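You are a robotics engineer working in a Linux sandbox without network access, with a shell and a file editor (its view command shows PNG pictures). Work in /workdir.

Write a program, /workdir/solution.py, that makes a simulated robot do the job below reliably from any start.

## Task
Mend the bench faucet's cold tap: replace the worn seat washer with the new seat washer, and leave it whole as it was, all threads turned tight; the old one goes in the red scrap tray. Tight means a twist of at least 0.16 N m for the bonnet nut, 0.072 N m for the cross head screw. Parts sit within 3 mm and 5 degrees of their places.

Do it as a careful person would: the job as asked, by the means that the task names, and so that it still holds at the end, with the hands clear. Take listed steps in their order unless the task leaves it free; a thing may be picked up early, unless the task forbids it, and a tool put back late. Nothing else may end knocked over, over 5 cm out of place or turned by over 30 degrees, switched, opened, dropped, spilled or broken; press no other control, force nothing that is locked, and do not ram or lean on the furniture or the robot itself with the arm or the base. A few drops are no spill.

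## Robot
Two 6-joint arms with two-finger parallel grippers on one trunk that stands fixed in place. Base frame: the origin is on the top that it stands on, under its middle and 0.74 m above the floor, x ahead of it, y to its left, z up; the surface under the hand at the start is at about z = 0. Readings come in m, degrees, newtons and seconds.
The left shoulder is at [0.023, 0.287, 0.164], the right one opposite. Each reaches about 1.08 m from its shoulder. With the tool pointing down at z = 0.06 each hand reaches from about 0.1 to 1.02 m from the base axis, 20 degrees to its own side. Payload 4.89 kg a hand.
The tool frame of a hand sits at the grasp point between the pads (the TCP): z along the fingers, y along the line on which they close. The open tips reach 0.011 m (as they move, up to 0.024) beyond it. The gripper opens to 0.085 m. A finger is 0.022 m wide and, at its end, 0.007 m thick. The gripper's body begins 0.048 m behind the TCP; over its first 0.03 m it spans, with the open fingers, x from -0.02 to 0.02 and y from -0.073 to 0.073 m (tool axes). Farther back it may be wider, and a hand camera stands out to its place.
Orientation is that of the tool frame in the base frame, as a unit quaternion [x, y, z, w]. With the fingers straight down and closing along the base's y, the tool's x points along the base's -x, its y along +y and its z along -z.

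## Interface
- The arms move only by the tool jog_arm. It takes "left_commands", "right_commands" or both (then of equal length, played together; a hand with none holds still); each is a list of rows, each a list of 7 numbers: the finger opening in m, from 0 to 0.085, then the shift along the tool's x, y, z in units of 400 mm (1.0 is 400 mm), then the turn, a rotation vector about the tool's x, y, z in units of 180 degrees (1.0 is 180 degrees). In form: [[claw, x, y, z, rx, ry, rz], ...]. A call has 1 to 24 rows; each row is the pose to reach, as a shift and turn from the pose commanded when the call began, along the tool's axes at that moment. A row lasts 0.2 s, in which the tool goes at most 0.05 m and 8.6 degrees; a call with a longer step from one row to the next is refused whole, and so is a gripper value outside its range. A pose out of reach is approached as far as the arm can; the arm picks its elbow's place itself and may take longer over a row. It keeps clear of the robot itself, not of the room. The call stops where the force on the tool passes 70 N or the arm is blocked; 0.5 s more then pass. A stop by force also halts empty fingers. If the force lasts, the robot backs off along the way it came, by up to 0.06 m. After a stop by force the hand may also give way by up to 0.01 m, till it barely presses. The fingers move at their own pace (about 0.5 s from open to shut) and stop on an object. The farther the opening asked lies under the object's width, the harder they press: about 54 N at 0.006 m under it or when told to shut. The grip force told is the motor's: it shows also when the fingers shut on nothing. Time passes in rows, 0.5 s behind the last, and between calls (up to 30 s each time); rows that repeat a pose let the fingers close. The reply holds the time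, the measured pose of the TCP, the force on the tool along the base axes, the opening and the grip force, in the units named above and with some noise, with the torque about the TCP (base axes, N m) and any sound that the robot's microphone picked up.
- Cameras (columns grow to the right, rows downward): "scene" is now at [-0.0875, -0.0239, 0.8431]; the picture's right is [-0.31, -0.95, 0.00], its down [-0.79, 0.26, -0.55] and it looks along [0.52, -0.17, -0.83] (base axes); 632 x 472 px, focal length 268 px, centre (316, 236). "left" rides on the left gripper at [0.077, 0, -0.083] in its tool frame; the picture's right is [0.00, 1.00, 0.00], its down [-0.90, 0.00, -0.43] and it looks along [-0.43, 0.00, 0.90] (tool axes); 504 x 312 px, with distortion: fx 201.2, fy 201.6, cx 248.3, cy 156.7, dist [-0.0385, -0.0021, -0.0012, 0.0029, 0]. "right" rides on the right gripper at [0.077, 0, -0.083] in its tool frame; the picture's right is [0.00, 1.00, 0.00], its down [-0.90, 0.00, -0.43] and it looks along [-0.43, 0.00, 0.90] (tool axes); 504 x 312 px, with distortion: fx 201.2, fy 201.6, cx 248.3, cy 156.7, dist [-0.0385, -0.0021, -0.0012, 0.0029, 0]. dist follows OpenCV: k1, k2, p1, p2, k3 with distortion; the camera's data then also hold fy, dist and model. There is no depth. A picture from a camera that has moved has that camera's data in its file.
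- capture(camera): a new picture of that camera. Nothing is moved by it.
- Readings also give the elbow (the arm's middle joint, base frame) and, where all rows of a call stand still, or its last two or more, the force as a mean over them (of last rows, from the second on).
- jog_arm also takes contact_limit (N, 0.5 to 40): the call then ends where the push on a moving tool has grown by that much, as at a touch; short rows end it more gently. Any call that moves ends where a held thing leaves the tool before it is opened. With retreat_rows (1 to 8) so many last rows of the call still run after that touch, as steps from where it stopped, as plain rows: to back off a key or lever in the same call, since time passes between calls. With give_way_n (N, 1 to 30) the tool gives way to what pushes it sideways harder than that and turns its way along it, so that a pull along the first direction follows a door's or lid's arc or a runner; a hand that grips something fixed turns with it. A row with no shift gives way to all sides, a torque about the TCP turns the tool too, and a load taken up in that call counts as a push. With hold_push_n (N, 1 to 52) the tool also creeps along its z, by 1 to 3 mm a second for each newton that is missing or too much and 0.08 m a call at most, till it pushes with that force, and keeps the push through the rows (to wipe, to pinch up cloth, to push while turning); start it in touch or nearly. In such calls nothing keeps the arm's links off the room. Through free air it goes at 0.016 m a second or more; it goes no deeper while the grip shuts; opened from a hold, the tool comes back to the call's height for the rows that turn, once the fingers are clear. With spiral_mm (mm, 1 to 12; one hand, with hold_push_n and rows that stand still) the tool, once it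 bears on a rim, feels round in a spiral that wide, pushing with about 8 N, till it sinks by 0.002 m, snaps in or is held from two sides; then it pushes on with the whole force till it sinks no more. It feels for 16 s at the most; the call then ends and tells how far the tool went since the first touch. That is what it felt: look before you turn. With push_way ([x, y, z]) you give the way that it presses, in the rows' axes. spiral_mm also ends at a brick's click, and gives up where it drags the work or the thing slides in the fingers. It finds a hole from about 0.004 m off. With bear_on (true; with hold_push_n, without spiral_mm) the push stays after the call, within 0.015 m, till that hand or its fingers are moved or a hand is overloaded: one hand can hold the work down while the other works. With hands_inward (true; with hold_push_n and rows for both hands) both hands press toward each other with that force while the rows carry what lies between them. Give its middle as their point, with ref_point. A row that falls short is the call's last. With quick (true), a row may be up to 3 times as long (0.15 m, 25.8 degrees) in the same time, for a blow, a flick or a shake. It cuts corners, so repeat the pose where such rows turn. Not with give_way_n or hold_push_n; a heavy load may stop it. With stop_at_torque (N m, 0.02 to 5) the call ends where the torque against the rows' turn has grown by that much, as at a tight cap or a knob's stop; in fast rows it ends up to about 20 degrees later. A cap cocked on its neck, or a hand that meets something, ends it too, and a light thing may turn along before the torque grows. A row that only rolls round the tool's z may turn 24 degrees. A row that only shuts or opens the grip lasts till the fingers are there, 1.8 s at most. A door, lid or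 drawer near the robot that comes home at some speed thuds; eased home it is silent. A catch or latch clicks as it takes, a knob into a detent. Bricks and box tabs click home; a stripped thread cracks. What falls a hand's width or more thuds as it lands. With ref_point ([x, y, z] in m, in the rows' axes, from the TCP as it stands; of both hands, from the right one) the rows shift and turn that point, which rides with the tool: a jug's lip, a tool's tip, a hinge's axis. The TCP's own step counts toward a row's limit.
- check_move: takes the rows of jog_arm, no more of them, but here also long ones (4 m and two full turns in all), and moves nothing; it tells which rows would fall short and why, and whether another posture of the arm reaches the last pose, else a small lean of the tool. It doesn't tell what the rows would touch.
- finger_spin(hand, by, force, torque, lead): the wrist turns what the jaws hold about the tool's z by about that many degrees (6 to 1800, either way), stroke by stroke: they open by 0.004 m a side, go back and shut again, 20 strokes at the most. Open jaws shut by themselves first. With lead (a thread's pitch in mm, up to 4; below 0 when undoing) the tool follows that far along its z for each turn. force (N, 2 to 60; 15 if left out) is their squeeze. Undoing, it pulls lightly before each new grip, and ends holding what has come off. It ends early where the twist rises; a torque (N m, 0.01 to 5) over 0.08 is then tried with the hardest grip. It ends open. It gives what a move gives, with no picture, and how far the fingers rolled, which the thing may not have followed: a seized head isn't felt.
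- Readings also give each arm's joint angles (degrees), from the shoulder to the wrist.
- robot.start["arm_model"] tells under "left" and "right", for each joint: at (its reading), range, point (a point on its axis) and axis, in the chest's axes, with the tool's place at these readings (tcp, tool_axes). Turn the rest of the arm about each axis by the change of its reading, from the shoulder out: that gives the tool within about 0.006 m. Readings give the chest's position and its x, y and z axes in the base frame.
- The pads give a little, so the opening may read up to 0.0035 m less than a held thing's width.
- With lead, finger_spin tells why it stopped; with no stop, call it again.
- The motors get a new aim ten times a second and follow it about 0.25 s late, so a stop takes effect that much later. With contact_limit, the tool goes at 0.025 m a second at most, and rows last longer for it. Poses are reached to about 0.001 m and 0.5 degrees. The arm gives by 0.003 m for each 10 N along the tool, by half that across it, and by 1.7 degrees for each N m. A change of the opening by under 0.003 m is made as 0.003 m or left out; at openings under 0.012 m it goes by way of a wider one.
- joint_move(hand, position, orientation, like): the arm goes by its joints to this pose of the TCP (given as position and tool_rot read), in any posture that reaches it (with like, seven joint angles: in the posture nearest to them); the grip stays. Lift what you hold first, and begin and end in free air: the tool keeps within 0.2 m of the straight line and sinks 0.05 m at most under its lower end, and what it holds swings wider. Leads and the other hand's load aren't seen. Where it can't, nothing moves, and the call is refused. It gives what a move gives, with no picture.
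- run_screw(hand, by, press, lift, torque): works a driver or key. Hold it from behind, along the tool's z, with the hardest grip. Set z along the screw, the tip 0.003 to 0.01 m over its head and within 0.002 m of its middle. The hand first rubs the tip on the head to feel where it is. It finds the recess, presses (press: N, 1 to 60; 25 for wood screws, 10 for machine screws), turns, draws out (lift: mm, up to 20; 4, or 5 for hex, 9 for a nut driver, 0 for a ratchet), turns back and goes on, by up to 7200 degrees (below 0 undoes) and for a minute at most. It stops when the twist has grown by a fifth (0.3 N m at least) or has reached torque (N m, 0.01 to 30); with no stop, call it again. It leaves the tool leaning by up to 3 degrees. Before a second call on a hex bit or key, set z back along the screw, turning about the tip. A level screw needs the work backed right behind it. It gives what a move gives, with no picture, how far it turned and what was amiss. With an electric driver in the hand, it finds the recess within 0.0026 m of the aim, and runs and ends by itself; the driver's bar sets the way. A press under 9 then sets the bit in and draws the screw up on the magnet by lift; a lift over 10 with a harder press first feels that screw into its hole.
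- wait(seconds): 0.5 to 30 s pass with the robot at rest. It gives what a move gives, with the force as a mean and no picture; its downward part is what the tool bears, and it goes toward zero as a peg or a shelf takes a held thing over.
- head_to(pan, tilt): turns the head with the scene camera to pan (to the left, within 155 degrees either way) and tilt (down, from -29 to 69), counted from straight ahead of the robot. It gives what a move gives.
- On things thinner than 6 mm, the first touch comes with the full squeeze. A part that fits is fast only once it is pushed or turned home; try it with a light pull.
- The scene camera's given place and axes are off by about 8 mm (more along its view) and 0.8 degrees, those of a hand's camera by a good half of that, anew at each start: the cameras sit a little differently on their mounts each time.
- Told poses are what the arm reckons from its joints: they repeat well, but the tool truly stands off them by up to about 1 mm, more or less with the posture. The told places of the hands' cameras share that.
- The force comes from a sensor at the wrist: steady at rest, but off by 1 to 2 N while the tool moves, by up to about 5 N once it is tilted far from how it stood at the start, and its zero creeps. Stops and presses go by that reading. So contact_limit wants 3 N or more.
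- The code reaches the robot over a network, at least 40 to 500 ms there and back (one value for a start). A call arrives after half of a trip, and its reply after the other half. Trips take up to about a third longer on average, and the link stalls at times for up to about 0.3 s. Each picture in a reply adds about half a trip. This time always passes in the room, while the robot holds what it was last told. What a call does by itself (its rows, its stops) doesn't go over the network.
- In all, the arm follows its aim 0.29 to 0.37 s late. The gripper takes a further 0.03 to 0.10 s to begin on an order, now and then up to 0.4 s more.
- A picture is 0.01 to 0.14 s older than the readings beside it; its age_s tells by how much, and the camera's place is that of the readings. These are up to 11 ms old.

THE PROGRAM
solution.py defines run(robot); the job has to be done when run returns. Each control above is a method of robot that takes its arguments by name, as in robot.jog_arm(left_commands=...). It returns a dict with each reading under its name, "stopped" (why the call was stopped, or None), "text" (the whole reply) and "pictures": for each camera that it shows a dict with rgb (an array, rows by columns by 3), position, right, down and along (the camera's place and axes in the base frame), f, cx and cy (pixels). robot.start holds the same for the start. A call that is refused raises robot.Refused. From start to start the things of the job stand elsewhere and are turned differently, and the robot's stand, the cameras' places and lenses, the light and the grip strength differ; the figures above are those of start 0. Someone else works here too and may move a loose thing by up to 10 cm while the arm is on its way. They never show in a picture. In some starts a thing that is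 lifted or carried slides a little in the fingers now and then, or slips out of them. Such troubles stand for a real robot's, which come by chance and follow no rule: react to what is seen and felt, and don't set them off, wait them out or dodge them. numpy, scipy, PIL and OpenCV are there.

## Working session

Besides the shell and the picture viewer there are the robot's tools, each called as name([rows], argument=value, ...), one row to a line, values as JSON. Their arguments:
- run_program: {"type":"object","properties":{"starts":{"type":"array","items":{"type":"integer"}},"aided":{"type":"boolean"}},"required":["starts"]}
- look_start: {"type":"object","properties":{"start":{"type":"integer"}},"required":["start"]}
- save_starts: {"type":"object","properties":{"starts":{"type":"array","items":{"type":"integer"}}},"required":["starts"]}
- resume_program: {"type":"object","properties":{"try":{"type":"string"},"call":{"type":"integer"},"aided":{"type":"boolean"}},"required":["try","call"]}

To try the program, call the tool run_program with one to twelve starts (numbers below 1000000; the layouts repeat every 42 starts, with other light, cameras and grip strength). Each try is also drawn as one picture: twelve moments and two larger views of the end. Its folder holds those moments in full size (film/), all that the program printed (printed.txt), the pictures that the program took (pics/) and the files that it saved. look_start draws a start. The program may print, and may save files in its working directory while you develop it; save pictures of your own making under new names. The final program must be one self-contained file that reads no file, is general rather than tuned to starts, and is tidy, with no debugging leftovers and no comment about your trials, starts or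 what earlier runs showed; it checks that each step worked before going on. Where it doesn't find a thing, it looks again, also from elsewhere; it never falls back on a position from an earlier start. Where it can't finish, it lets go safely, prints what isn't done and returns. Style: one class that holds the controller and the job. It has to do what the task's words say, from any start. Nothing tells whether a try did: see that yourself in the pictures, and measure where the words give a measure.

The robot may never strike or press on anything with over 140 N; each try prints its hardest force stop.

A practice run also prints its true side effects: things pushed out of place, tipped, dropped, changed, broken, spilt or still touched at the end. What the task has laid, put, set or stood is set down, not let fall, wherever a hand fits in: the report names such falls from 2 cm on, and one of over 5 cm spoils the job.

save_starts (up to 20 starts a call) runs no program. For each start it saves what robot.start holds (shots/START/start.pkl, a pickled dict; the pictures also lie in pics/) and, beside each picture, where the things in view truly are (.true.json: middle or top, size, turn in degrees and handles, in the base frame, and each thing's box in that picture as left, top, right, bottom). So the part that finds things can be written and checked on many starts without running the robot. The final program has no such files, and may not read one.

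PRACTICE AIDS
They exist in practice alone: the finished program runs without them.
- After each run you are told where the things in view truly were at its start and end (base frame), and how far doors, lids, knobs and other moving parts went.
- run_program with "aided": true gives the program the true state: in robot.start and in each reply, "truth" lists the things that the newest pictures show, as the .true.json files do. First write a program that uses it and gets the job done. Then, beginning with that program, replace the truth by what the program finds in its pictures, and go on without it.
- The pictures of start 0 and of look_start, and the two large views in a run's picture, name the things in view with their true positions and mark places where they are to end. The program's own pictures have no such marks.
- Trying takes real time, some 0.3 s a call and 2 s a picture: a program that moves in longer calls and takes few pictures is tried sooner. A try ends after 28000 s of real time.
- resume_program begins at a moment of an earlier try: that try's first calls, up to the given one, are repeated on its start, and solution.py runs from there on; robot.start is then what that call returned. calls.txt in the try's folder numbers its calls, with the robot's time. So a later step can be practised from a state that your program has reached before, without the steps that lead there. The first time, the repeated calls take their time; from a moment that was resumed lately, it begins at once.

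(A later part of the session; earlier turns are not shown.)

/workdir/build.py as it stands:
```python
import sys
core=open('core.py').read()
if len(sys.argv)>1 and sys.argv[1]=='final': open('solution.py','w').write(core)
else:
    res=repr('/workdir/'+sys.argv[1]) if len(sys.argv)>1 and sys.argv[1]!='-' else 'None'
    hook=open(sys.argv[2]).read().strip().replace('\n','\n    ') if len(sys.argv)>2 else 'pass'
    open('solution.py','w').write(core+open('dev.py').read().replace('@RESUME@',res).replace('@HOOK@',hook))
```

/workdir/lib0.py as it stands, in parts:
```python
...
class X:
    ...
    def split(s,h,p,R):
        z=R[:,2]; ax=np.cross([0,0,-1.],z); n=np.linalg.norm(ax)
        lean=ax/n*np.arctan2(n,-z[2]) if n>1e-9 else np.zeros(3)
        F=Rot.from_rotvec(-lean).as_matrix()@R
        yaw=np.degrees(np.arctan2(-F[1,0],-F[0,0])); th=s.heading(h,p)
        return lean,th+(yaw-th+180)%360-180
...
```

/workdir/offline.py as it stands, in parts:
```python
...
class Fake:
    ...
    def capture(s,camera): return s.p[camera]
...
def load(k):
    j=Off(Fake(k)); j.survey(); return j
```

View /workdir/runs/086_start152/film.png

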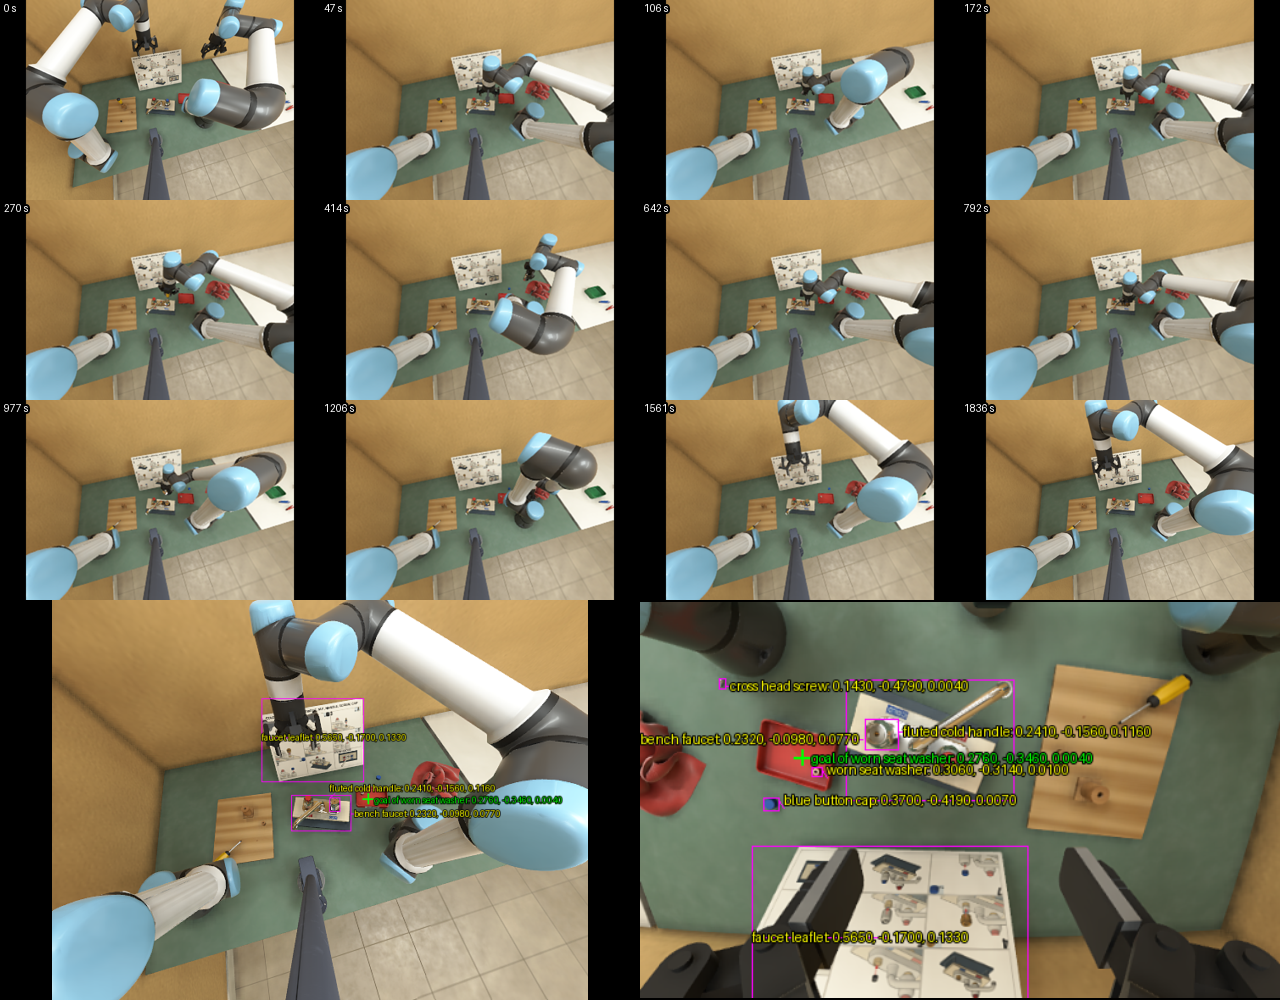

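```bash
cd /workdir; ls runs/086_start152/pics | grep png | tr '\n' ' '; grep -n capture runs/086_start152/calls.txt | awk '{printf "%s:%s ", $1,$2}' | sed 's/[0-9]*:\([0-9]*\):/\1@/g'; cat v/lastfilm.py v/trays.py
```

```text
000_left.png 000_right.png 000_scene.png 004_right.png 009_left.png 018_right.png 021_right.png 025_right.png 029_right.png 031_right.png 035_right.png 038_right.png 042_right.png 048_right.png 072_right.png 1017_right.png 1020_right.png 1023_right.png 1026_right.png 1028_right.png 1032_right.png 1035_right.png 1038_right.png 1042_right.png 1046_right.png 1050_right.png 1054_right.png 1058_right.png 1062_right.png 1068_right.png 1072_right.png 1076_right.png 1080_right.png 1119_right.png 1185_right.png 1188_right.png 1191_right.png 1194_right.png 1196_right.png 1199_right.png 1202_right.png 1205_right.png 1209_right.png 1213_right.png 1217_right.png 1221_right.png 1225_right.png 1230_right.png 1236_right.png 1240_right.png 1244_right.png 1248_right.png 1293_right.png 1385_right.png 1389_right.png 1392_right.png 1395_right.png 1397_right.png 1400_right.png 1403_right.png 1406_right.png 1410_right.png 1414_right.png 1418_right.png 141_right.png 1422_right.png 1426_right.png 1430_right.png 1436_right.png 1440_right.png 1444_right.png 1448_right.png 145_right.png 148_right.png 1490_right.png 151_right.png 1574_right.png 1577_right.png 1580_right.png 1583_right.png 1585_right.png 1588_right.png 1591_right.png 1594_right.png 1598_right.png 1602_right.png 1606_right.png 160_right.png 1610_right.png 1614_right.png 1618_right.png 1624_right.png 1629_right.png 1633_right.png 1637_right.png 164_right.png 165_right.png 170_right.png 177_right.png 185_right.png 193_right.png 200_right.png 207_right.png 213_right.png 220_right.png 227_right.png 231_right.png 238_right.png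 242_right.png 252_right.png 253_right.png 361_right.png 365_right.png 377_right.png 404_right.png 437_right.png 507_right.png 523_right.png 526_right.png 529_right.png 532_right.png 535_right.png 538_right.png 541_right.png 544_right.png 550_right.png 575_right.png 582_right.png 589_right.png 610_right.png 653_right.png 658_right.png 663_right.png 682_right.png 713_right.png 716_right.png 719_right.png 722_right.png 724_right.png 727_right.png 730_right.png 733_right.png 739_right.png 755_right.png 758_right.png 761_right.png 764_right.png 766_right.png 769_right.png 772_right.png 775_right.png 808_right.png 864_right.png 867_right.png 870_right.png 873_right.png 875_right.png 878_right.png 881_right.png 884_right.png 930_right.png 3@5.5 7@12.0 13@30.4 16@34.2 19@38.0 22@41.8 24@43.8 27@47.6 30@51.4 33@55.1 38@62.2 57@94.2 113@197.8 116@201.6 119@205.8 122@209.6 130@223.9 133@229.4 134@229.8 139@239.2 145@247.1 152@261.3 159@275.3 165@288.0 171@300.8 177@313.4 183@326.1 189@338.8 193@344.2 199@356.8 203@362.1 212@377.2 213@377.6 313@591.6 317@595.4 328@614.8 354@659.7 385@713.7 452@839.0 468@866.0 471@869.8 474@873.6 477@877.4 479@879.4 482@883.1 485@886.9 488@890.7 494@900.6 518@940.5 525@947.3 532@956.3 552@987.8 594@1064.1 599@1068.1 604@1072.2 622@1104.5 652@1159.8 655@1163.6 658@1167.3 661@1171.1 663@1173.2 666@1176.9 669@1180.7 672@1184.4 678@1194.9 693@1222.4 696@1226.2 699@1230.1 702@1233.8 704@1235.9 707@1239.6 710@1243.5 713@1247.2 746@1264.7 801@1302.3 804@1306.1 807@1309.9 810@1313.6 812@1315.7 815@1319.5 818@1323.2 821@1327.2 866@1346.6 953@1392.8 956@1396.7 959@1400.4 962@1404.2 964@1406.2 967@1410.0 970@1413.7 973@1417.5 977@1424.2 981@1426.8 985@1430.8 989@1435.0 993@1438.7 997@1441.8 1003@1448.1 1007@1451.5 1011@1455.1 1015@1458.3 1054@1473.0 1119@1512.7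 1122@1516.5 1125@1520.3 1128@1524.1 1130@1526.1 1133@1529.8 1136@1533.6 1139@1537.4 1143@1544.1 1147@1546.5 1151@1550.4 1155@1554.7 1159@1558.3 1163@1561.4 1169@1567.7 1173@1571.1 1177@1574.6 1181@1577.8 1226@1593.7 1318@1642.2 1321@1645.9 1324@1649.7 1327@1653.4 1329@1655.5 1332@1659.3 1335@1663.0 1338@1666.8 1342@1673.5 1346@1676.0 1350@1679.9 1354@1684.1 1358@1687.8 1362@1690.8 1368@1697.1 1372@1700.5 1376@1703.9 1380@1707.2 1422@1722.4 1505@1766.7 1508@1770.5 1511@1774.2 1514@1778.0 1516@1780.0 1519@1783.8 1522@1787.5 1525@1791.3 1529@1798.2 1533@1800.8 1537@1804.6 1541@1808.9 1545@1812.6 1549@1815.7 1555@1822.0 1559@1825.5 1563@1828.9 1567@1832.2 import sys,glob,numpy as np
from PIL import Image, ImageDraw
t=[]
for s in sys.argv[2:]:
    f=sorted(glob.glob('runs/%s_start%s/film/*.png'%(sys.argv[1],s)))[-1]
    im=Image.open(f).convert('RGB').crop((150,110,470,270)).resize((800,400),Image.LANCZOS); ImageDraw.Draw(im).text((4,4),s,fill=(255,255,0)); t.append(np.array(im))
if len(t)%2: t.append(0*t[0])
Image.fromarray(np.vstack([np.hstack(t[i:i+2]) for i in range(0,len(t),2)])).save('v/o.png')
import sys,glob,os; sys.path.insert(0,'.')
from v.load import *
from PIL import ImageDraw
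job=load('runs/074_start105/x_ck11.pkl'); job.camera_error={}
run=sys.argv[1]; rows=[]
for s in sys.argv[2:]:
    d='runs/%s_start%s/pics/'%(run,s); job.tint={}
    fs=sorted((f[:-4] for f in glob.glob(d+'*.png') if 'scene' not in f and '/000_' not in f),key=lambda f:int(os.path.basename(f).split('_')[0]))
    tray=next(t for t in (job.find_tray(pic(job,f)) for f in fs) if t)
    tiles=[]
    for f in fs[::-1]:
        p=pic(job,f); c=job.project(p,tray.centre)
        if (tray.centre-p['position'])@p['along']>0.05 and 10<c[0]<494 and 5<c[1]<230:
            v=job.plan_view(p,tray.centre,0.01,0.035,0.002)
            if v['red'].mean()>0.7:
                im=np.nan_to_num(job.sample(p,p['rgb'].astype(np.float32),plane(tray.centre,0.01,0.09,0.0009))).astype(np.uint8)[::-1,::-1]
                im=Image.fromarray(im.copy()).resize((200,200)); ImageDraw.Draw(im).text((2,2),s+' '+os.path.basename(f),fill=(255,255,0)); tiles.append(np.array(im))
        if len(tiles)==2: break
    rows.append(np.vstack((tiles+[np.zeros((200,200,3),np.uint8)]*2)[:2]))
while len(rows)%6: rows.append(0*rows[0])
Image.fromarray(np.vstack([np.hstack(rows[i:i+6]) for i in range(0,len(rows),6)])).save('v/o.png')
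```

```bash
cd /workdir && sed -n 198,250p runs/086_start152/calls.txt | tr '\n' ';'; python - <<'E'
from PIL import Image, ImageDraw
import numpy as np
t=[]
for n in (160,164,238,242,252,253):
    im=Image.open(f'runs/086_start152/pics/{n}_right.png').convert('RGB').resize((756,468),Image.LANCZOS); ImageDraw.Draw(im).text((4,4),str(n),fill=(255,255,0)); t.append(np.array(im))
Image.fromarray(np.vstack([np.hstack(t[i:i+2]) for i in (0,2,4)])).save('v/a.png')
E
python v/lastfilm.py 086 145 146 148 149 150 151; cp v/o.png v/o1.png; python v/lastfilm.py 086 153 154 155 156 157; ls runs/086_start152/film
```

```text
198 356.6 s jog_arm;199 356.8 s capture;200 358.2 s jog_arm;201 360.3 s jog_arm;202 361.8 s jog_arm;203 362.1 s capture;204 363.5 s jog_arm;205 365.5 s jog_arm;206 369.2 s jog_arm;207 370.9 s jog_arm;208 371.1 s check_move;209 372.4 s jog_arm;210 375.5 s jog_arm;211 377.1 s jog_arm;212 377.2 s capture;213 377.6 s capture;214 379.2 s jog_arm;215 383.4 s jog_arm;216 385.3 s jog_arm;217 387.4 s jog_arm;218 387.7 s check_move;219 389.0 s jog_arm;220 392.1 s jog_arm;221 394.0 s jog_arm;222 395.3 s jog_arm;223 399.0 s jog_arm;224 400.4 s jog_arm;225 402.3 s jog_arm;226 405.2 s jog_arm;227 409.1 s jog_arm;228 409.4 s check_move;229 409.6 s check_move;230 410.9 s jog_arm;231 413.8 s jog_arm;232 415.9 s jog_arm;233 419.7 s jog_arm;234 421.6 s jog_arm;235 423.5 s jog_arm;236 423.7 s check_move;237 425.7 s jog_arm;238 430.6 s jog_arm;239 432.4 s jog_arm;240 433.8 s jog_arm;241 438.1 s jog_arm;242 439.4 s jog_arm;243 441.3 s jog_arm;244 444.8 s jog_arm;245 446.7 s jog_arm;246 450.2 s jog_arm;247 451.6 s jog_arm;248 453.5 s jog_arm;249 457.0 s jog_arm;250 458.9 s jog_arm;00_0s.png
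01_47s.png
02_106s.png
03_172s.png
04_270s.png
05_414s.png
06_642s.png
07_792s.png
08_977s.png
09_1206s.png
10_1561s.png
11_1836s.png
```

View /workdir/v/a.png

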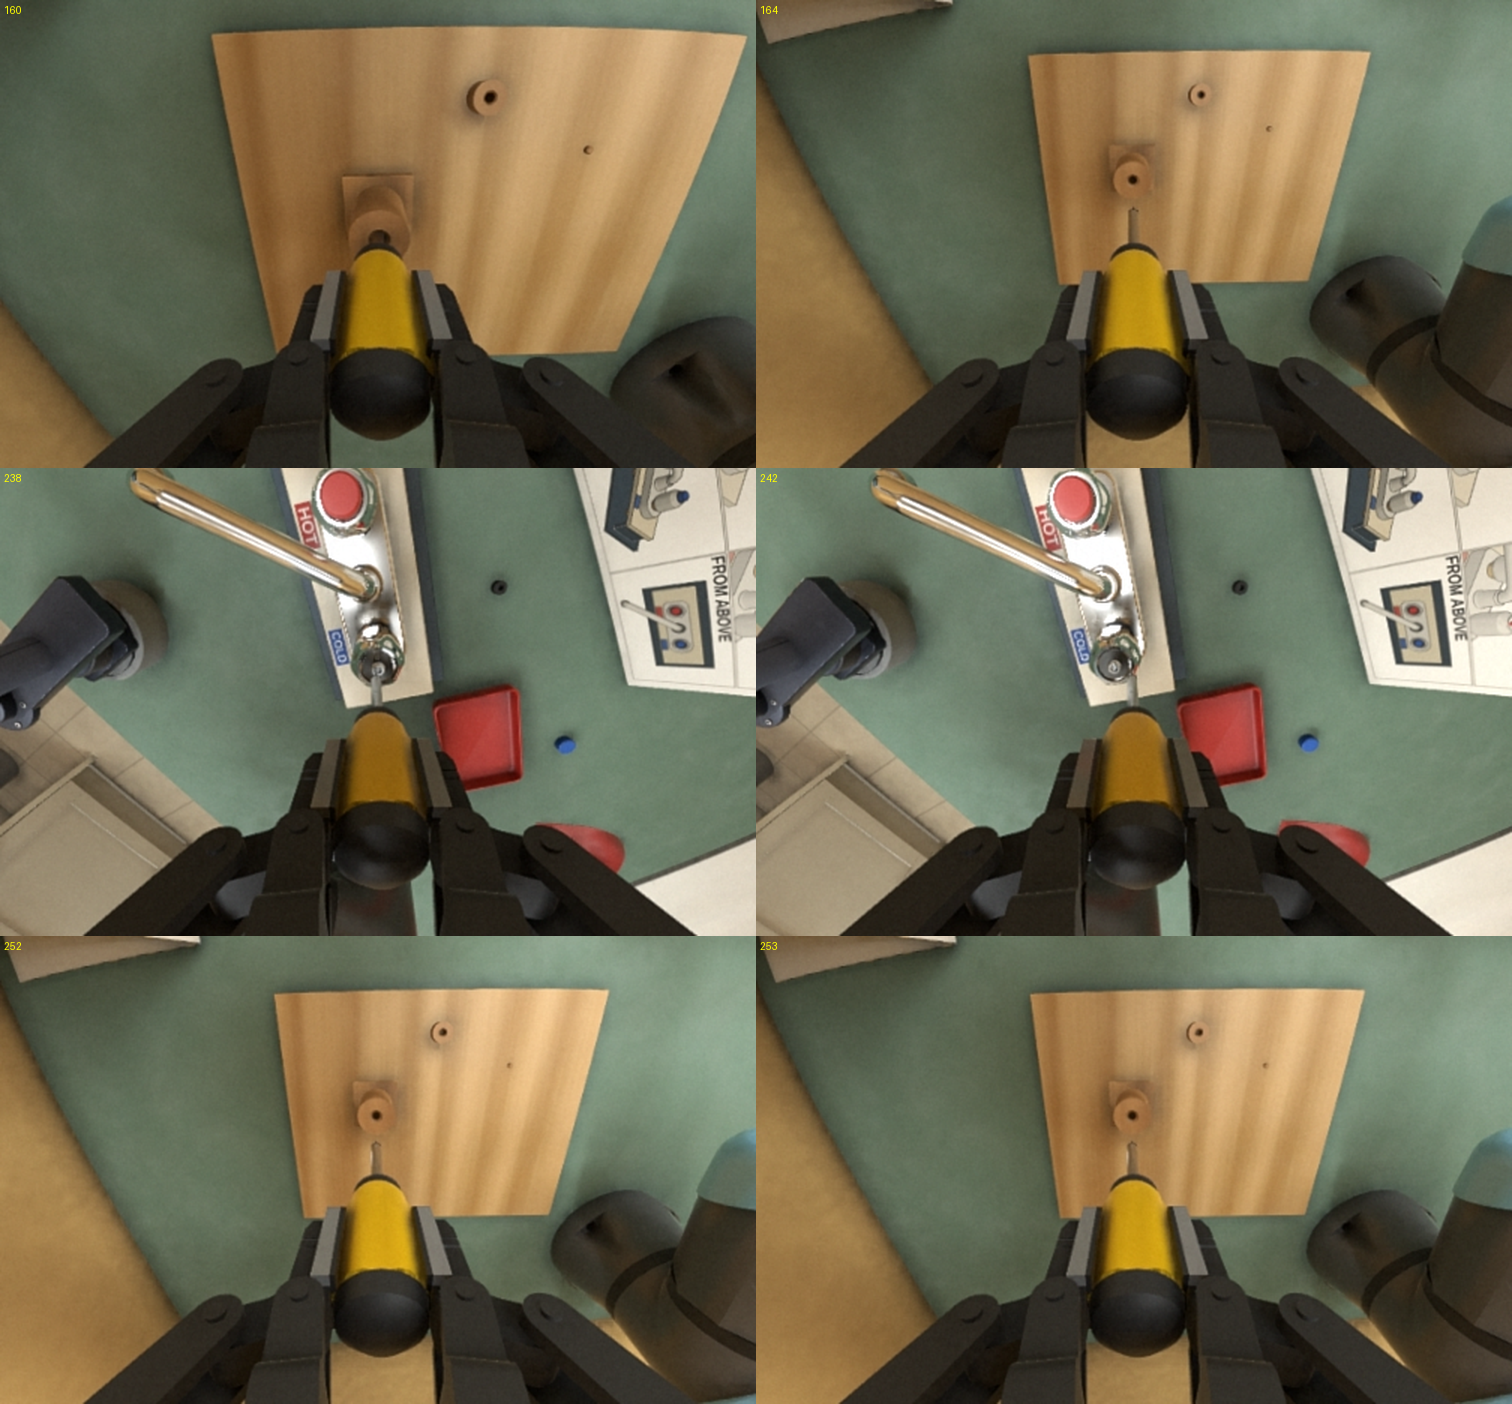

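View /workdir/v/o1.png

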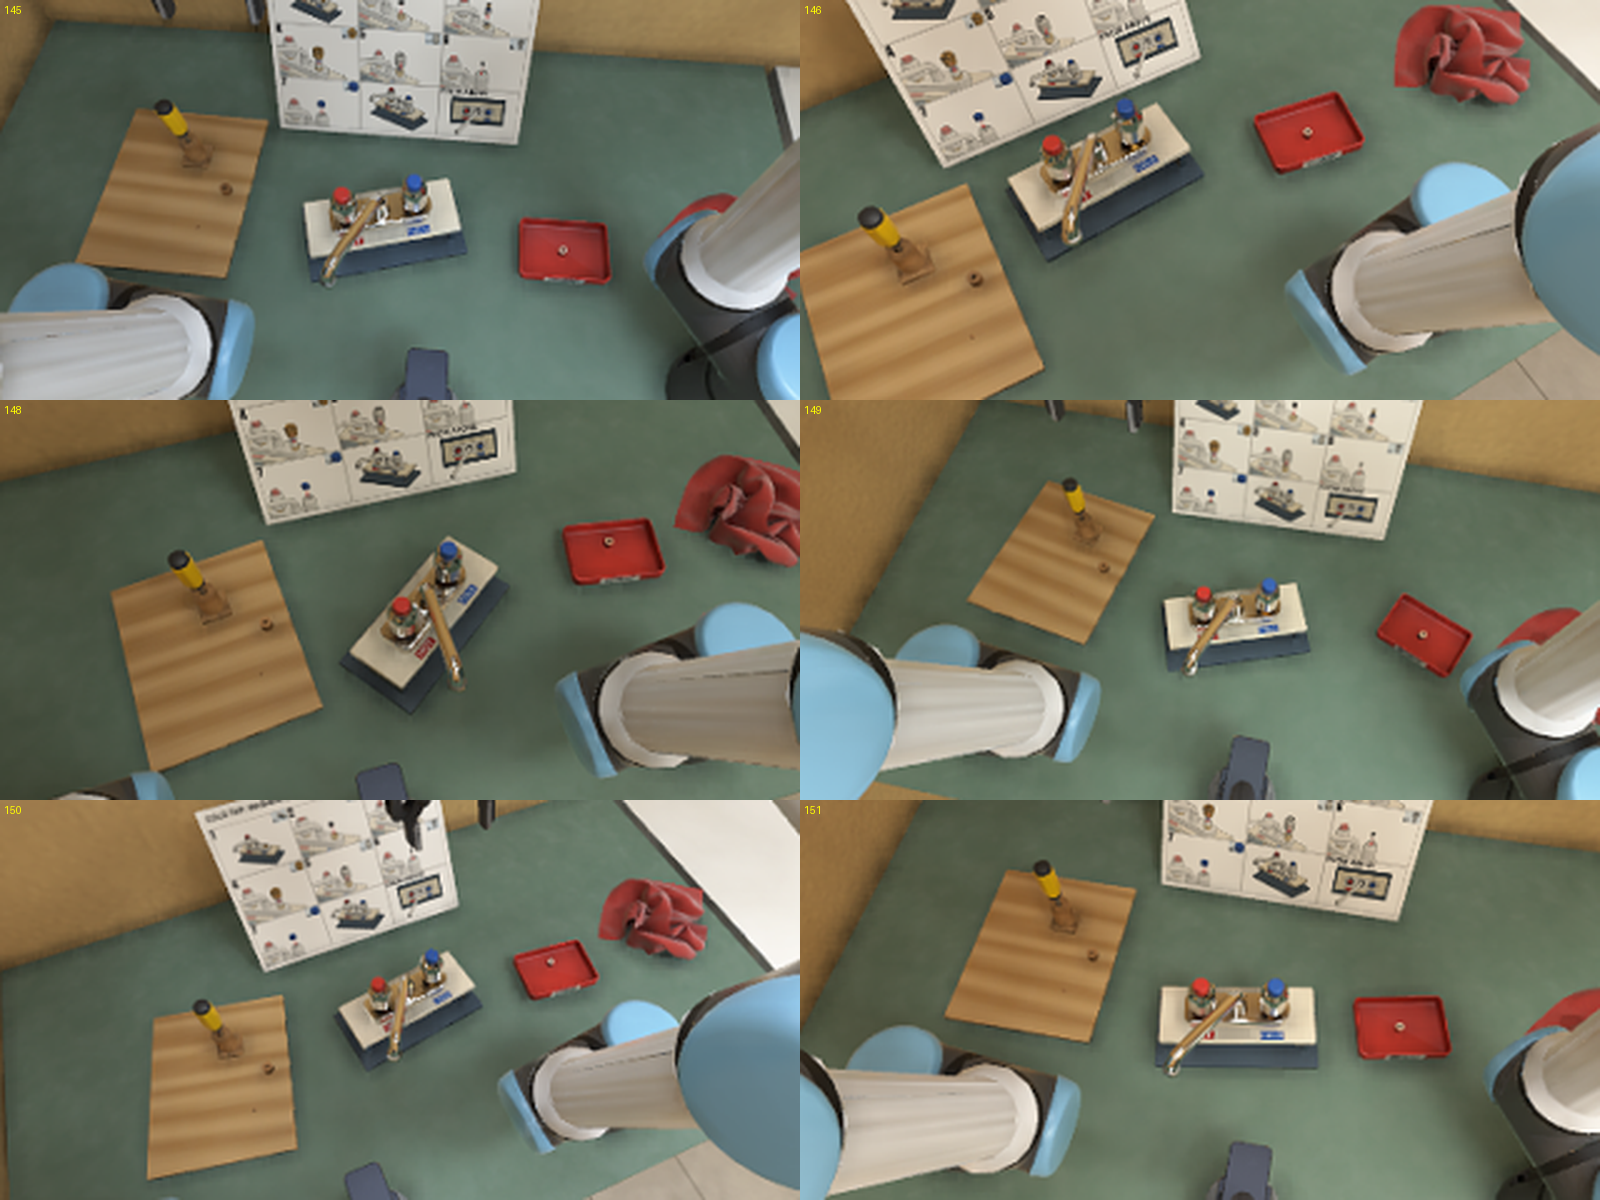

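View /workdir/v/o.png

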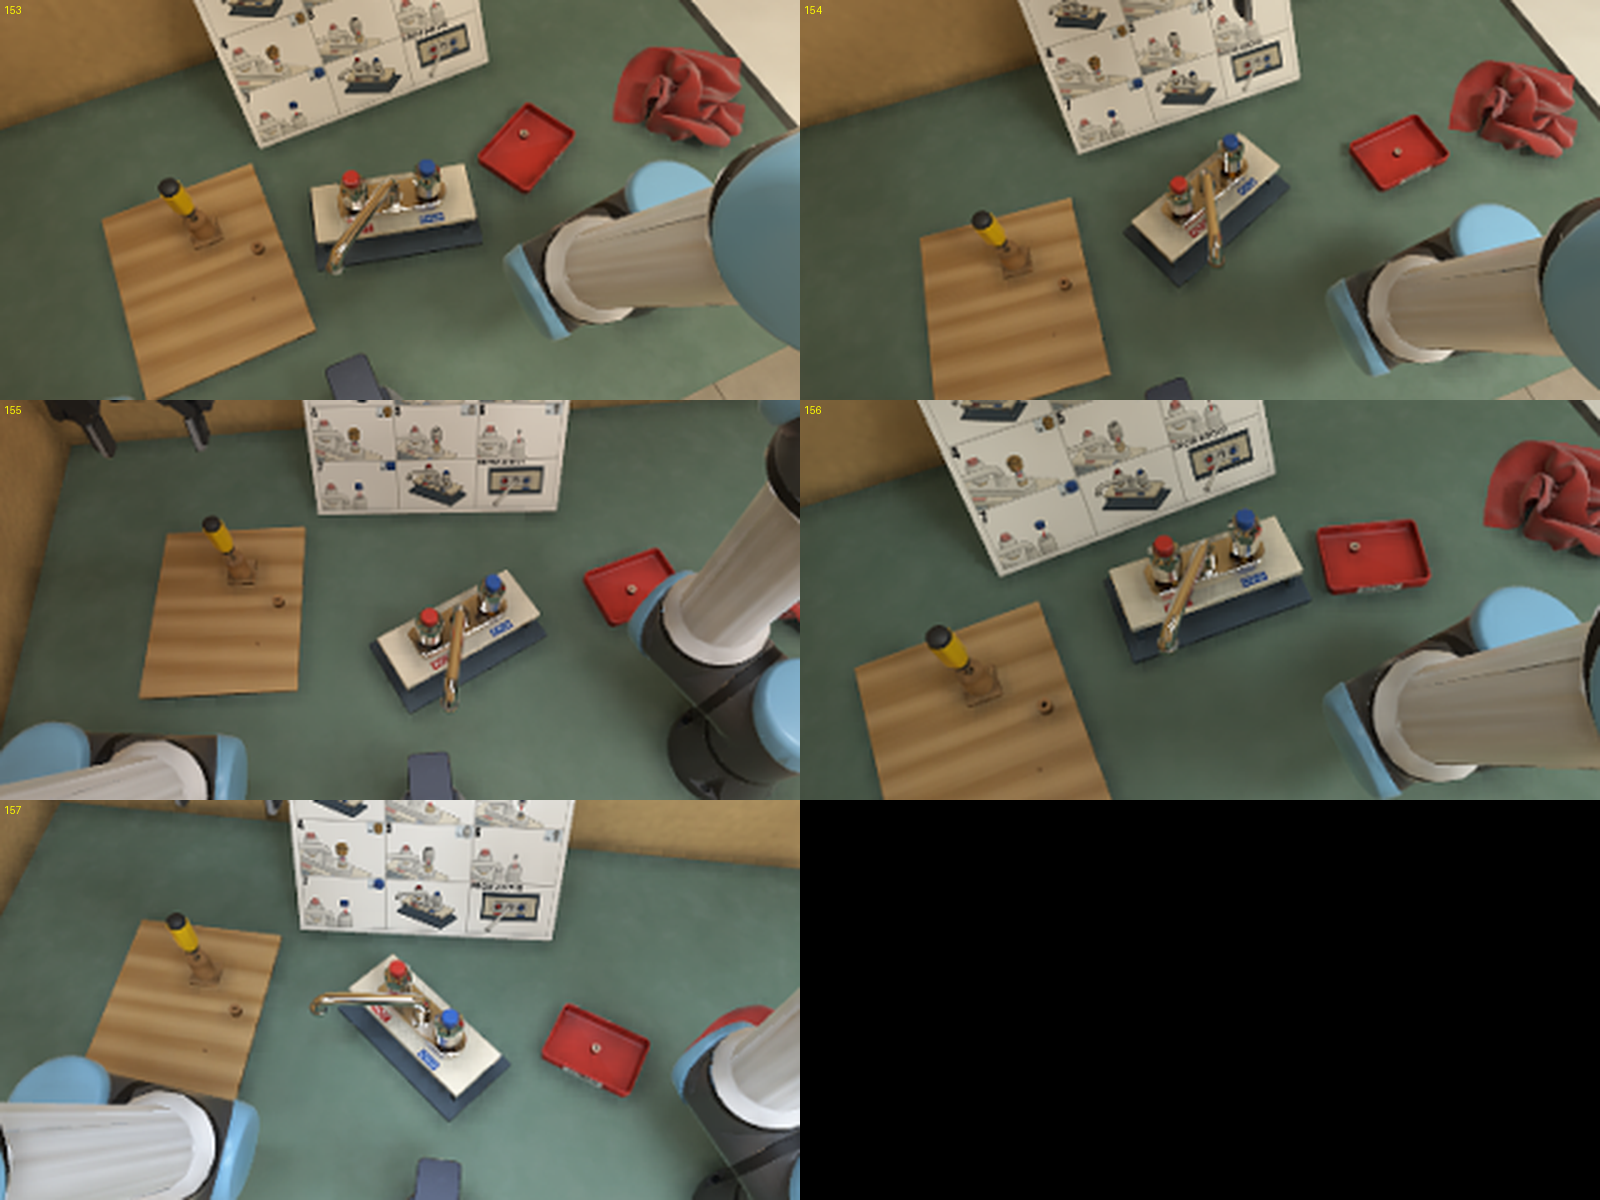

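```bash
cd /workdir && python - <<'E'
import json, numpy as np
np.set_printoptions(suppress=True,precision=1)
for n in (160,164,165,170,177,185,193,200,207,213,220,227,231,238,242,252,253):
    d=json.load(open(f'runs/086_start152/pics/{n}_right.json'))
    down,along=np.array(d['down']),np.array(d['along']); x=-0.9*down-0.43*along; z=0.9*along-0.43*down
    x/=np.linalg.norm(x); z/=np.linalg.norm(z)
    print(n,1000*(np.array(d['position'])-0.077*x+0.083*z),np.degrees(np.arctan2(-x[1],-x[0])).round(1),np.degrees(z))
E
sed -n 130,203p runs/086_start152/calls.txt | tr '\n' ';' | sed 's/ s jog_arm//g'
cat > solution.py <<'E'
def run(robot):
    def show(r):
        print([l for l in r["text"].split("\n") if l.startswith(("right_position","right_tool","right_force","right_finger")) or "stop" in l])
    show(robot.start)
    for cam in ("right","scene"):
        r=robot.capture(camera=cam)
        for o in r["truth"]:
            if any(k in o["name"] for k in ("screw","board","handle")): print({k:v for k,v in o.items() if k in ("name","centre","yaw","tilt")})
E
```

```text
160 [343.6 201.1 123.9] 83.1 [ -0.   -0.1 -57.3]
164 [343.3 201.1 234.4] 83.1 [  0.   -0.1 -57.3]
165 [343.3 201.1 234.3] 83.1 [  0.   -0.1 -57.3]
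170 [ 239.4 -159.   291.4] -122.0 [ -0.2   0.4 -57.3]
177 [ 251.2 -165.7  265.7] -121.9 [  0.    0.2 -57.3]
185 [ 238.9 -158.1  257.3] -121.9 [  0.3  -0.2 -57.3]
193 [ 239.5 -157.4  258.4] -122.0 [  0.    0.3 -57.3]
200 [ 239.8 -157.3  258.4] -122.0 [  0.2  -0.  -57.3]
207 [ 240.  -158.   258.9] -122.0 [ -0.1   0.1 -57.3]
213 [ 239.7 -157.3  259.5] -122.2 [  0.    0.1 -57.3]
220 [ 240.4 -157.3  260.4] -122.2 [ -0.2   0.1 -57.3]
227 [ 240.  -158.1  261.4] -122.0 [ -0.   -0.  -57.3]
231 [ 251.5 -164.8  267.6] -122.0 [ -0.   -0.  -57.3]
238 [ 239.6 -157.3  264.4] -121.9 [ -0.2   0.1 -57.3]
242 [ 251.5 -164.   270.2] -121.9 [ -0.2   0.1 -57.3]
252 [342.3 199.1 241.2] 83.0 [  0.2   0.  -57.3]
253 [342.3 199.1 241.3] 83.0 [  0.2  -0.  -57.3]
130 223.9 s capture;131 227.7;132 229.2;133 229.4 s capture;134 229.8 s capture;135 230.1 s check_move;136 231.6;137 235.3;138 239.0;139 239.2 s capture;140 240.7;141 242.0;142 243.3;143 245.3;144 246.9;145 247.1 s capture;146 248.5;147 249.8;148 251.8;149 255.7;150 257.4;151 261.1;152 261.3 s capture;153 262.8;154 264.1;155 266.0;156 269.7;157 271.4;158 275.1;159 275.3 s capture;160 276.7;161 278.6;162 282.4;163 284.1;164 287.8;165 288.0 s capture;166 289.4;167 291.3;168 295.1;169 296.8;170 300.5;171 300.8 s capture;172 302.2;173 304.1;174 307.8;175 309.5;176 313.2;177 313.4 s capture;178 314.8;179 316.8;180 320.5;181 322.2;182 325.9;183 326.1 s capture;184 327.6;185 329.4;186 333.1;187 334.9;188 338.6;189 338.8 s capture;190 340.2;191 342.3;192 343.8;193 344.2 s capture;194 345.6;195 347.5;196 351.2;197 352.9;198 356.6;199 356.8 s capture;200 358.2;201 360.3;202 361.8;203 362.1 s capture;
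```

resume_program(try="086_start152", call=215, aided=true)

```text
start 152: the program ran to its end; ended at 384 s after 2 calls; force stops 0; side effects: bf driver is still touched; picture: runs/087_start152/film.png
truly, at the start (base frame, m): bench faucet middle [0.232, -0.098, 0.077], turned -110.0 degrees; fluted cold handle middle [0.241, -0.156, 0.116], turned -110.0 degrees; blue button cap middle [0.241, -0.156, 0.144], turned -110.0 degrees; scrap top [0.275, -0.349, 0.004], turned -108.0 degrees; faucet leaflet middle [0.565, -0.17, 0.133], turned -92.0 degrees; red scrap tray middle [0.275, -0.349, 0.011], turned -108.0 degrees; red shop towel middle [0.273, -0.674, 0.018], its own corners [[0.229, -0.665, 0.001], [0.193, -0.732, 0.015], [0.312, -0.822, 0.003], [0.291, -0.547, 0.001]], 33% lying open; short cross screwdriver middle [0.344, 0.201, 0.086], turned -96.0 degrees
truly, at the end (base frame, m): bench faucet middle [0.232, -0.098, 0.077], turned -110.0 degrees; fluted cold handle middle [0.241, -0.156, 0.116], turned -110.0 degrees; scrap top [0.275, -0.349, 0.004], turned -108.0 degrees; short cross screwdriver middle [0.342, 0.2, 0.086], turned -97.0 degrees; faucet parts board middle [0.285, 0.227, 0.03], turned -97.0 degrees; faucet leaflet middle [0.565, -0.17, 0.133], turned -92.0 degrees
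['right_position: [0.342, 0.2004, 0.1289]', 'right_tool_rot: [-0.663, 0.749, -0.001, 0.001]', 'right_force: [0.0, -0.2, 0.5]', 'right_finger_gap: 0.026', "stopped in row 17 (right hand): the force on the tool changed by as much as was asked; the commanded pose now lies on the row's line, as far along as the tool got"]
{'name': 'fluted cold handle', 'centre': [0.241, -0.156, 0.116], 'yaw': -110.0, 'tilt': 0}
{'name': 'short cross screwdriver', 'centre': [0.342, 0.2, 0.086], 'yaw': -97.0, 'tilt': 0}
{'name': 'faucet parts board', 'centre': [0.285, 0.227, 0.03], 'yaw': -97.0, 'tilt': 0}
{'name': 'fluted cold handle', 'centre': [0.241, -0.156, 0.116], 'yaw': -110.0, 'tilt': 0}
{'name': 'short cross screwdriver', 'centre': [0.342, 0.2, 0.086], 'yaw': -97.0, 'tilt': 0}
{'name': 'faucet parts board', 'centre': [0.285, 0.227, 0.03], 'yaw': -97.0, 'tilt': 0}
```

```bash
cd /workdir && python build.py final && cmp core.py solution.py; ls runs/087_start152/pics | tail -8
```

```text
257_right.json
257_right.png
258_scene.json
258_scene.png
```

```bash
cd /workdir && cat > solution.py <<'E'
def run(robot):
    r = robot.start
    print([l for l in r["text"].split("\n") if l.startswith(("right_position","right_force","right_finger","right_grip")) or "stop" in l or "heard" in l])
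    for cam in ("right","scene"):
        r=robot.capture(camera=cam)
        for o in r["truth"]:
            if any(k in o["name"] for k in ("screw","board")): print({k:v for k,v in o.items() if k in ("name","centre","yaw","tilt")})
E
cp solution.py v/peek.py
```

```text
(no output)
```

resume_program(try="086_start152", call=217, aided=true)

```text
start 152: the program ran to its end; ended at 388 s after 2 calls; force stops 0; side effects: bf driver is still touched; picture: runs/088_start152/film.png
truly, at the start (base frame, m): bench faucet middle [0.232, -0.098, 0.077], turned -110.0 degrees; fluted cold handle middle [0.241, -0.156, 0.116], turned -110.0 degrees; blue button cap middle [0.241, -0.156, 0.144], turned -110.0 degrees; scrap top [0.275, -0.349, 0.004], turned -108.0 degrees; faucet leaflet middle [0.565, -0.17, 0.133], turned -92.0 degrees; red scrap tray middle [0.275, -0.349, 0.011], turned -108.0 degrees; red shop towel middle [0.273, -0.674, 0.018], its own corners [[0.229, -0.665, 0.001], [0.193, -0.732, 0.015], [0.312, -0.822, 0.003], [0.291, -0.547, 0.001]], 33% lying open; short cross screwdriver middle [0.344, 0.201, 0.086], turned -96.0 degrees
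truly, at the end (base frame, m): bench faucet middle [0.232, -0.098, 0.077], turned -110.0 degrees; fluted cold handle middle [0.241, -0.156, 0.116], turned -110.0 degrees; short cross screwdriver middle [0.349, 0.199, 0.157], turned -97.0 degrees; faucet parts board middle [0.287, 0.226, 0.03], turned -96.0 degrees; faucet leaflet middle [0.565, -0.17, 0.133], turned -92.0 degrees
['right_position: [0.3418, 0.2003, 0.1985]', 'right_force: [-0.2, 0.0, -1.2]', 'right_finger_gap: 0.0408', 'right_gripper_force: 0.1']
{'name': 'short cross screwdriver', 'centre': [0.349, 0.199, 0.157], 'yaw': -97.0, 'tilt': 0}
{'name': 'faucet parts board', 'centre': [0.287, 0.226, 0.03], 'yaw': -96.0, 'tilt': 0}
{'name': 'short cross screwdriver', 'centre': [0.349, 0.199, 0.157], 'yaw': -97.0, 'tilt': 0}
{'name': 'faucet parts board', 'centre': [0.287, 0.226, 0.03], 'yaw': -96.0, 'tilt': 0}
```

resume_program(try="086_start152", call=220, aided=true)

```text
start 152: the program ran to its end; ended at 393 s after 2 calls; force stops 0; side effects: none; picture: runs/089_start152/film.png
truly, at the start (base frame, m): bench faucet middle [0.232, -0.098, 0.077], turned -110.0 degrees; fluted cold handle middle [0.241, -0.156, 0.116], turned -110.0 degrees; blue button cap middle [0.241, -0.156, 0.144], turned -110.0 degrees; scrap top [0.275, -0.349, 0.004], turned -108.0 degrees; faucet leaflet middle [0.565, -0.17, 0.133], turned -92.0 degrees; red scrap tray middle [0.275, -0.349, 0.011], turned -108.0 degrees; red shop towel middle [0.273, -0.674, 0.018], its own corners [[0.229, -0.665, 0.001], [0.193, -0.732, 0.015], [0.312, -0.822, 0.003], [0.291, -0.547, 0.001]], 33% lying open; short cross screwdriver middle [0.344, 0.201, 0.086], turned -96.0 degrees
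truly, at the end (base frame, m): bench faucet middle [0.232, -0.098, 0.077], turned -110.0 degrees; new seat washer middle [0.37, -0.189, 0.006], turned -93.0 degrees; fluted cold handle middle [0.241, -0.156, 0.116], turned -110.0 degrees; cross head screw middle [0.241, -0.156, 0.138], turned 149.0 degrees; scrap top [0.275, -0.349, 0.004], turned -108.0 degrees; red scrap tray middle [0.275, -0.349, 0.011], turned -108.0 degrees; faucet leaflet middle [0.565, -0.17, 0.133], turned -92.0 degrees; faucet parts board middle [0.287, 0.226, 0.03], turned -96.0 degrees
['right_position: [0.2409, -0.1557, 0.209]', 'right_force: [0.2, 0.1, 0.0]', 'right_finger_gap: 0.0408', 'right_gripper_force: 0.1', 'heard: thud, thud']
{'name': 'cross head screw', 'centre': [0.241, -0.156, 0.138], 'yaw': 149.0, 'tilt': 0}
{'name': 'faucet parts board', 'centre': [0.287, 0.226, 0.03], 'yaw': -96.0, 'tilt': 0}
{'name': 'cross head screw', 'centre': [0.241, -0.156, 0.138], 'yaw': 149.0, 'tilt': 0}
{'name': 'faucet parts board', 'centre': [0.287, 0.226, 0.03], 'yaw': -96.0, 'tilt': 0}
```

```bash
cd /workdir && python build.py final && cmp core.py solution.py; ls runs/088_start152/pics runs/089_start152/pics | tail -12
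```

```text
runs/088_start152/pics:
260_right.json
260_right.png
261_scene.json
261_scene.png

runs/089_start152/pics:
264_right.json
264_right.png
265_scene.json
265_scene.png
```

```bash
cd /workdir && python - <<'E'
from PIL import Image
import numpy as np
t=[np.array(Image.open(f).convert('RGB').resize((756,468),Image.LANCZOS)) for f in ('runs/087_start152/pics/257_right.png','runs/088_start152/pics/260_right.png')]
Image.fromarray(np.hstack(t)).save('v/a.png')
E
grep -h "return_driver" runs/0[5-7]*/x_log.txt | grep -E "open_for|rise<return" | awk '{print $10,$11,$12,$16,$17,$18}' | cut -c1-60 | head -40; grep -h "return_driver" runs/0*/x_log.txt | grep -cE "open_for"; grep -h "moved.*screwdriver" runs/0*/x_log.txt | cut -c1-200 | head -20
```

```text
-0.2 -1.0 1.6 40.8 0N set_fingers<open_for<return_driver<tak
-0.2 -1.2 0.9 40.8 0N move<rise<return_driver<take_off_handl
-0.6 0.1 0.4 40.7 0N set_fingers<open_for<return_driver<take
-0.2 0.3 -0.2 40.7 0N move<rise<return_driver<take_off_handl
-0.1 0.2 0.8 40.7 0N set_fingers<open_for<return_driver<take
0.6 -0.4 0.0 40.7 0N move<rise<return_driver<take_off_handle
0.0 0.0 -0.2 40.9 0N set_fingers<open_for<return_driver<take
-0.1 0.1 -0.9 40.9 0N move<rise<return_driver<take_off_handl
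0.4 -0.6 0.2 40.8 0N set_fingers<open_for<return_driver<take
0.6 -1.2 -0.9 40.8 0N move<rise<return_driver<take_off_handl
0.0 -0.4 0.6 40.9 0N set_fingers<open_for<return_driver<take
-0.3 0.1 -0.1 40.9 0N move<rise<return_driver<take_off_handl
0.3 0.4 -0.4 40.7 0N set_fingers<open_for<return_driver<take
0.2 0.7 -0.1 40.7 0N move<rise<return_driver<take_off_handle
-0.2 0.1 0.6 40.8 0N set_fingers<open_for<return_driver<take
-0.1 -0.3 -0.4 40.8 0N move<rise<return_driver<take_off_hand
0.5 0.1 -1.3 25.8 51N move<rise<return_driver<let_go_safely
0.1 -0.2 -0.5 40.8 0N set_fingers<open_for<return_driver<let
-0.2 -0.2 -0.8 40.8 0N move<rise<return_driver<let_go_safely
-0.4 0.8 0.6 40.7 0N set_fingers<open_for<return_driver<take
-1.0 0.1 0.1 40.7 0N move<rise<return_driver<take_off_handle
0.1 0.2 0.1 40.8 0N set_fingers<open_for<return_driver<undo_
0.1 0.0 -0.5 40.8 0N move<rise<return_driver<undo_screw<take
0.4 0.3 -1.9 25.8 51N move<rise<return_driver<tighten_screw
0.0 0.0 -0.8 40.8 0N set_fingers<open_for<return_driver<tigh
0.4 -0.5 -1.0 40.8 0N move<rise<return_driver<tighten_screw
0.0 -0.2 0.6 40.8 0N set_fingers<open_for<return_driver<undo
0.1 0.0 0.3 40.8 0N move<rise<return_driver<undo_screw<take_
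-0.5 -0.8 0.8 40.8 0N set_fingers<open_for<return_driver<tig
0.0 -0.5 0.4 40.8 0N move<rise<return_driver<tighten_screw
0.2 0.6 0.2 40.8 0N set_fingers<open_for<return_driver<undo_
0.1 0.3 0.6 40.8 0N move<rise<return_driver<undo_screw<take_
0.0 0.2 0.3 40.8 0N set_fingers<open_for<return_driver<tight
-0.5 0.3 0.9 40.8 0N move<rise<return_driver<tighten_screw
0.5 0.0 0.2 40.9 0N set_fingers<open_for<return_driver<undo_
-0.3 0.4 0.1 40.9 0N move<rise<return_driver<undo_screw<take
0.3 0.1 -0.9 40.9 0N set_fingers<open_for<return_driver<tigh
0.7 -0.1 -0.2 40.9 0N move<rise<return_driver<tighten_screw
0.8 0.1 -0.4 41.0 0N set_fingers<open_for<return_driver<undo
0.6 -0.5 -1.0 41.0 0N move<rise<return_driver<undo_screw<tak
190
   ~moved 312 short cross screwdriver [0.351, 0.155, 0.085] -> [0.343, 0.152, 0.085] yaw -95.0 -96.0 tilt 3
   ~moved 320 short cross screwdriver [0.343, 0.152, 0.086] -> [0.362, 0.15, 0.085] yaw -96.0 -94.0 tilt 3
   ~moved 258 short cross screwdriver [0.29, -0.107, 0.212] -> [0.282, -0.122, 0.209] yaw 34.0 107.0 tilt 14
   ~moved 323 short cross screwdriver [0.345, -0.223, 0.212] -> [0.323, -0.231, 0.209] yaw -82.0 -15.0 tilt 16
   ~moved 324 short cross screwdriver [0.323, -0.231, 0.209] -> [0.31, -0.228, 0.204] yaw -15.0 -25.0 tilt 28
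   ~moved 325 short cross screwdriver [0.31, -0.228, 0.204] -> [0.283, -0.216, 0.054] yaw -25.0 -128.0 tilt 135
   ~moved 409 short cross screwdriver [0.312, -0.16, 0.214] -> [0.387, -0.127, 0.015] yaw -83.0 6.0 tilt 91
   ~moved 433 short cross screwdriver [0.373, 0.232, 0.254] -> [0.404, 0.23, 0.013] yaw -99.0 -79.0 tilt 89
   ~moved 428 short cross screwdriver [0.425, 0.373, 0.086] -> [0.355, 0.072, 0.013] yaw -90.0 -179.0 tilt 89
   ~moved 447 short cross screwdriver [0.258, -0.195, 0.214] -> [0.367, -0.202, 0.013] yaw -90.0 -3.0 tilt 89
   ~moved 481 short cross screwdriver [0.377, 0.158, 0.253] -> [0.404, 0.227, 0.022] yaw -91.0 -61.0 tilt 89
   ~moved 429 short cross screwdriver [0.314, 0.105, 0.213] -> [0.407, 0.115, 0.041] yaw -99.0 -51.0 tilt 117
```

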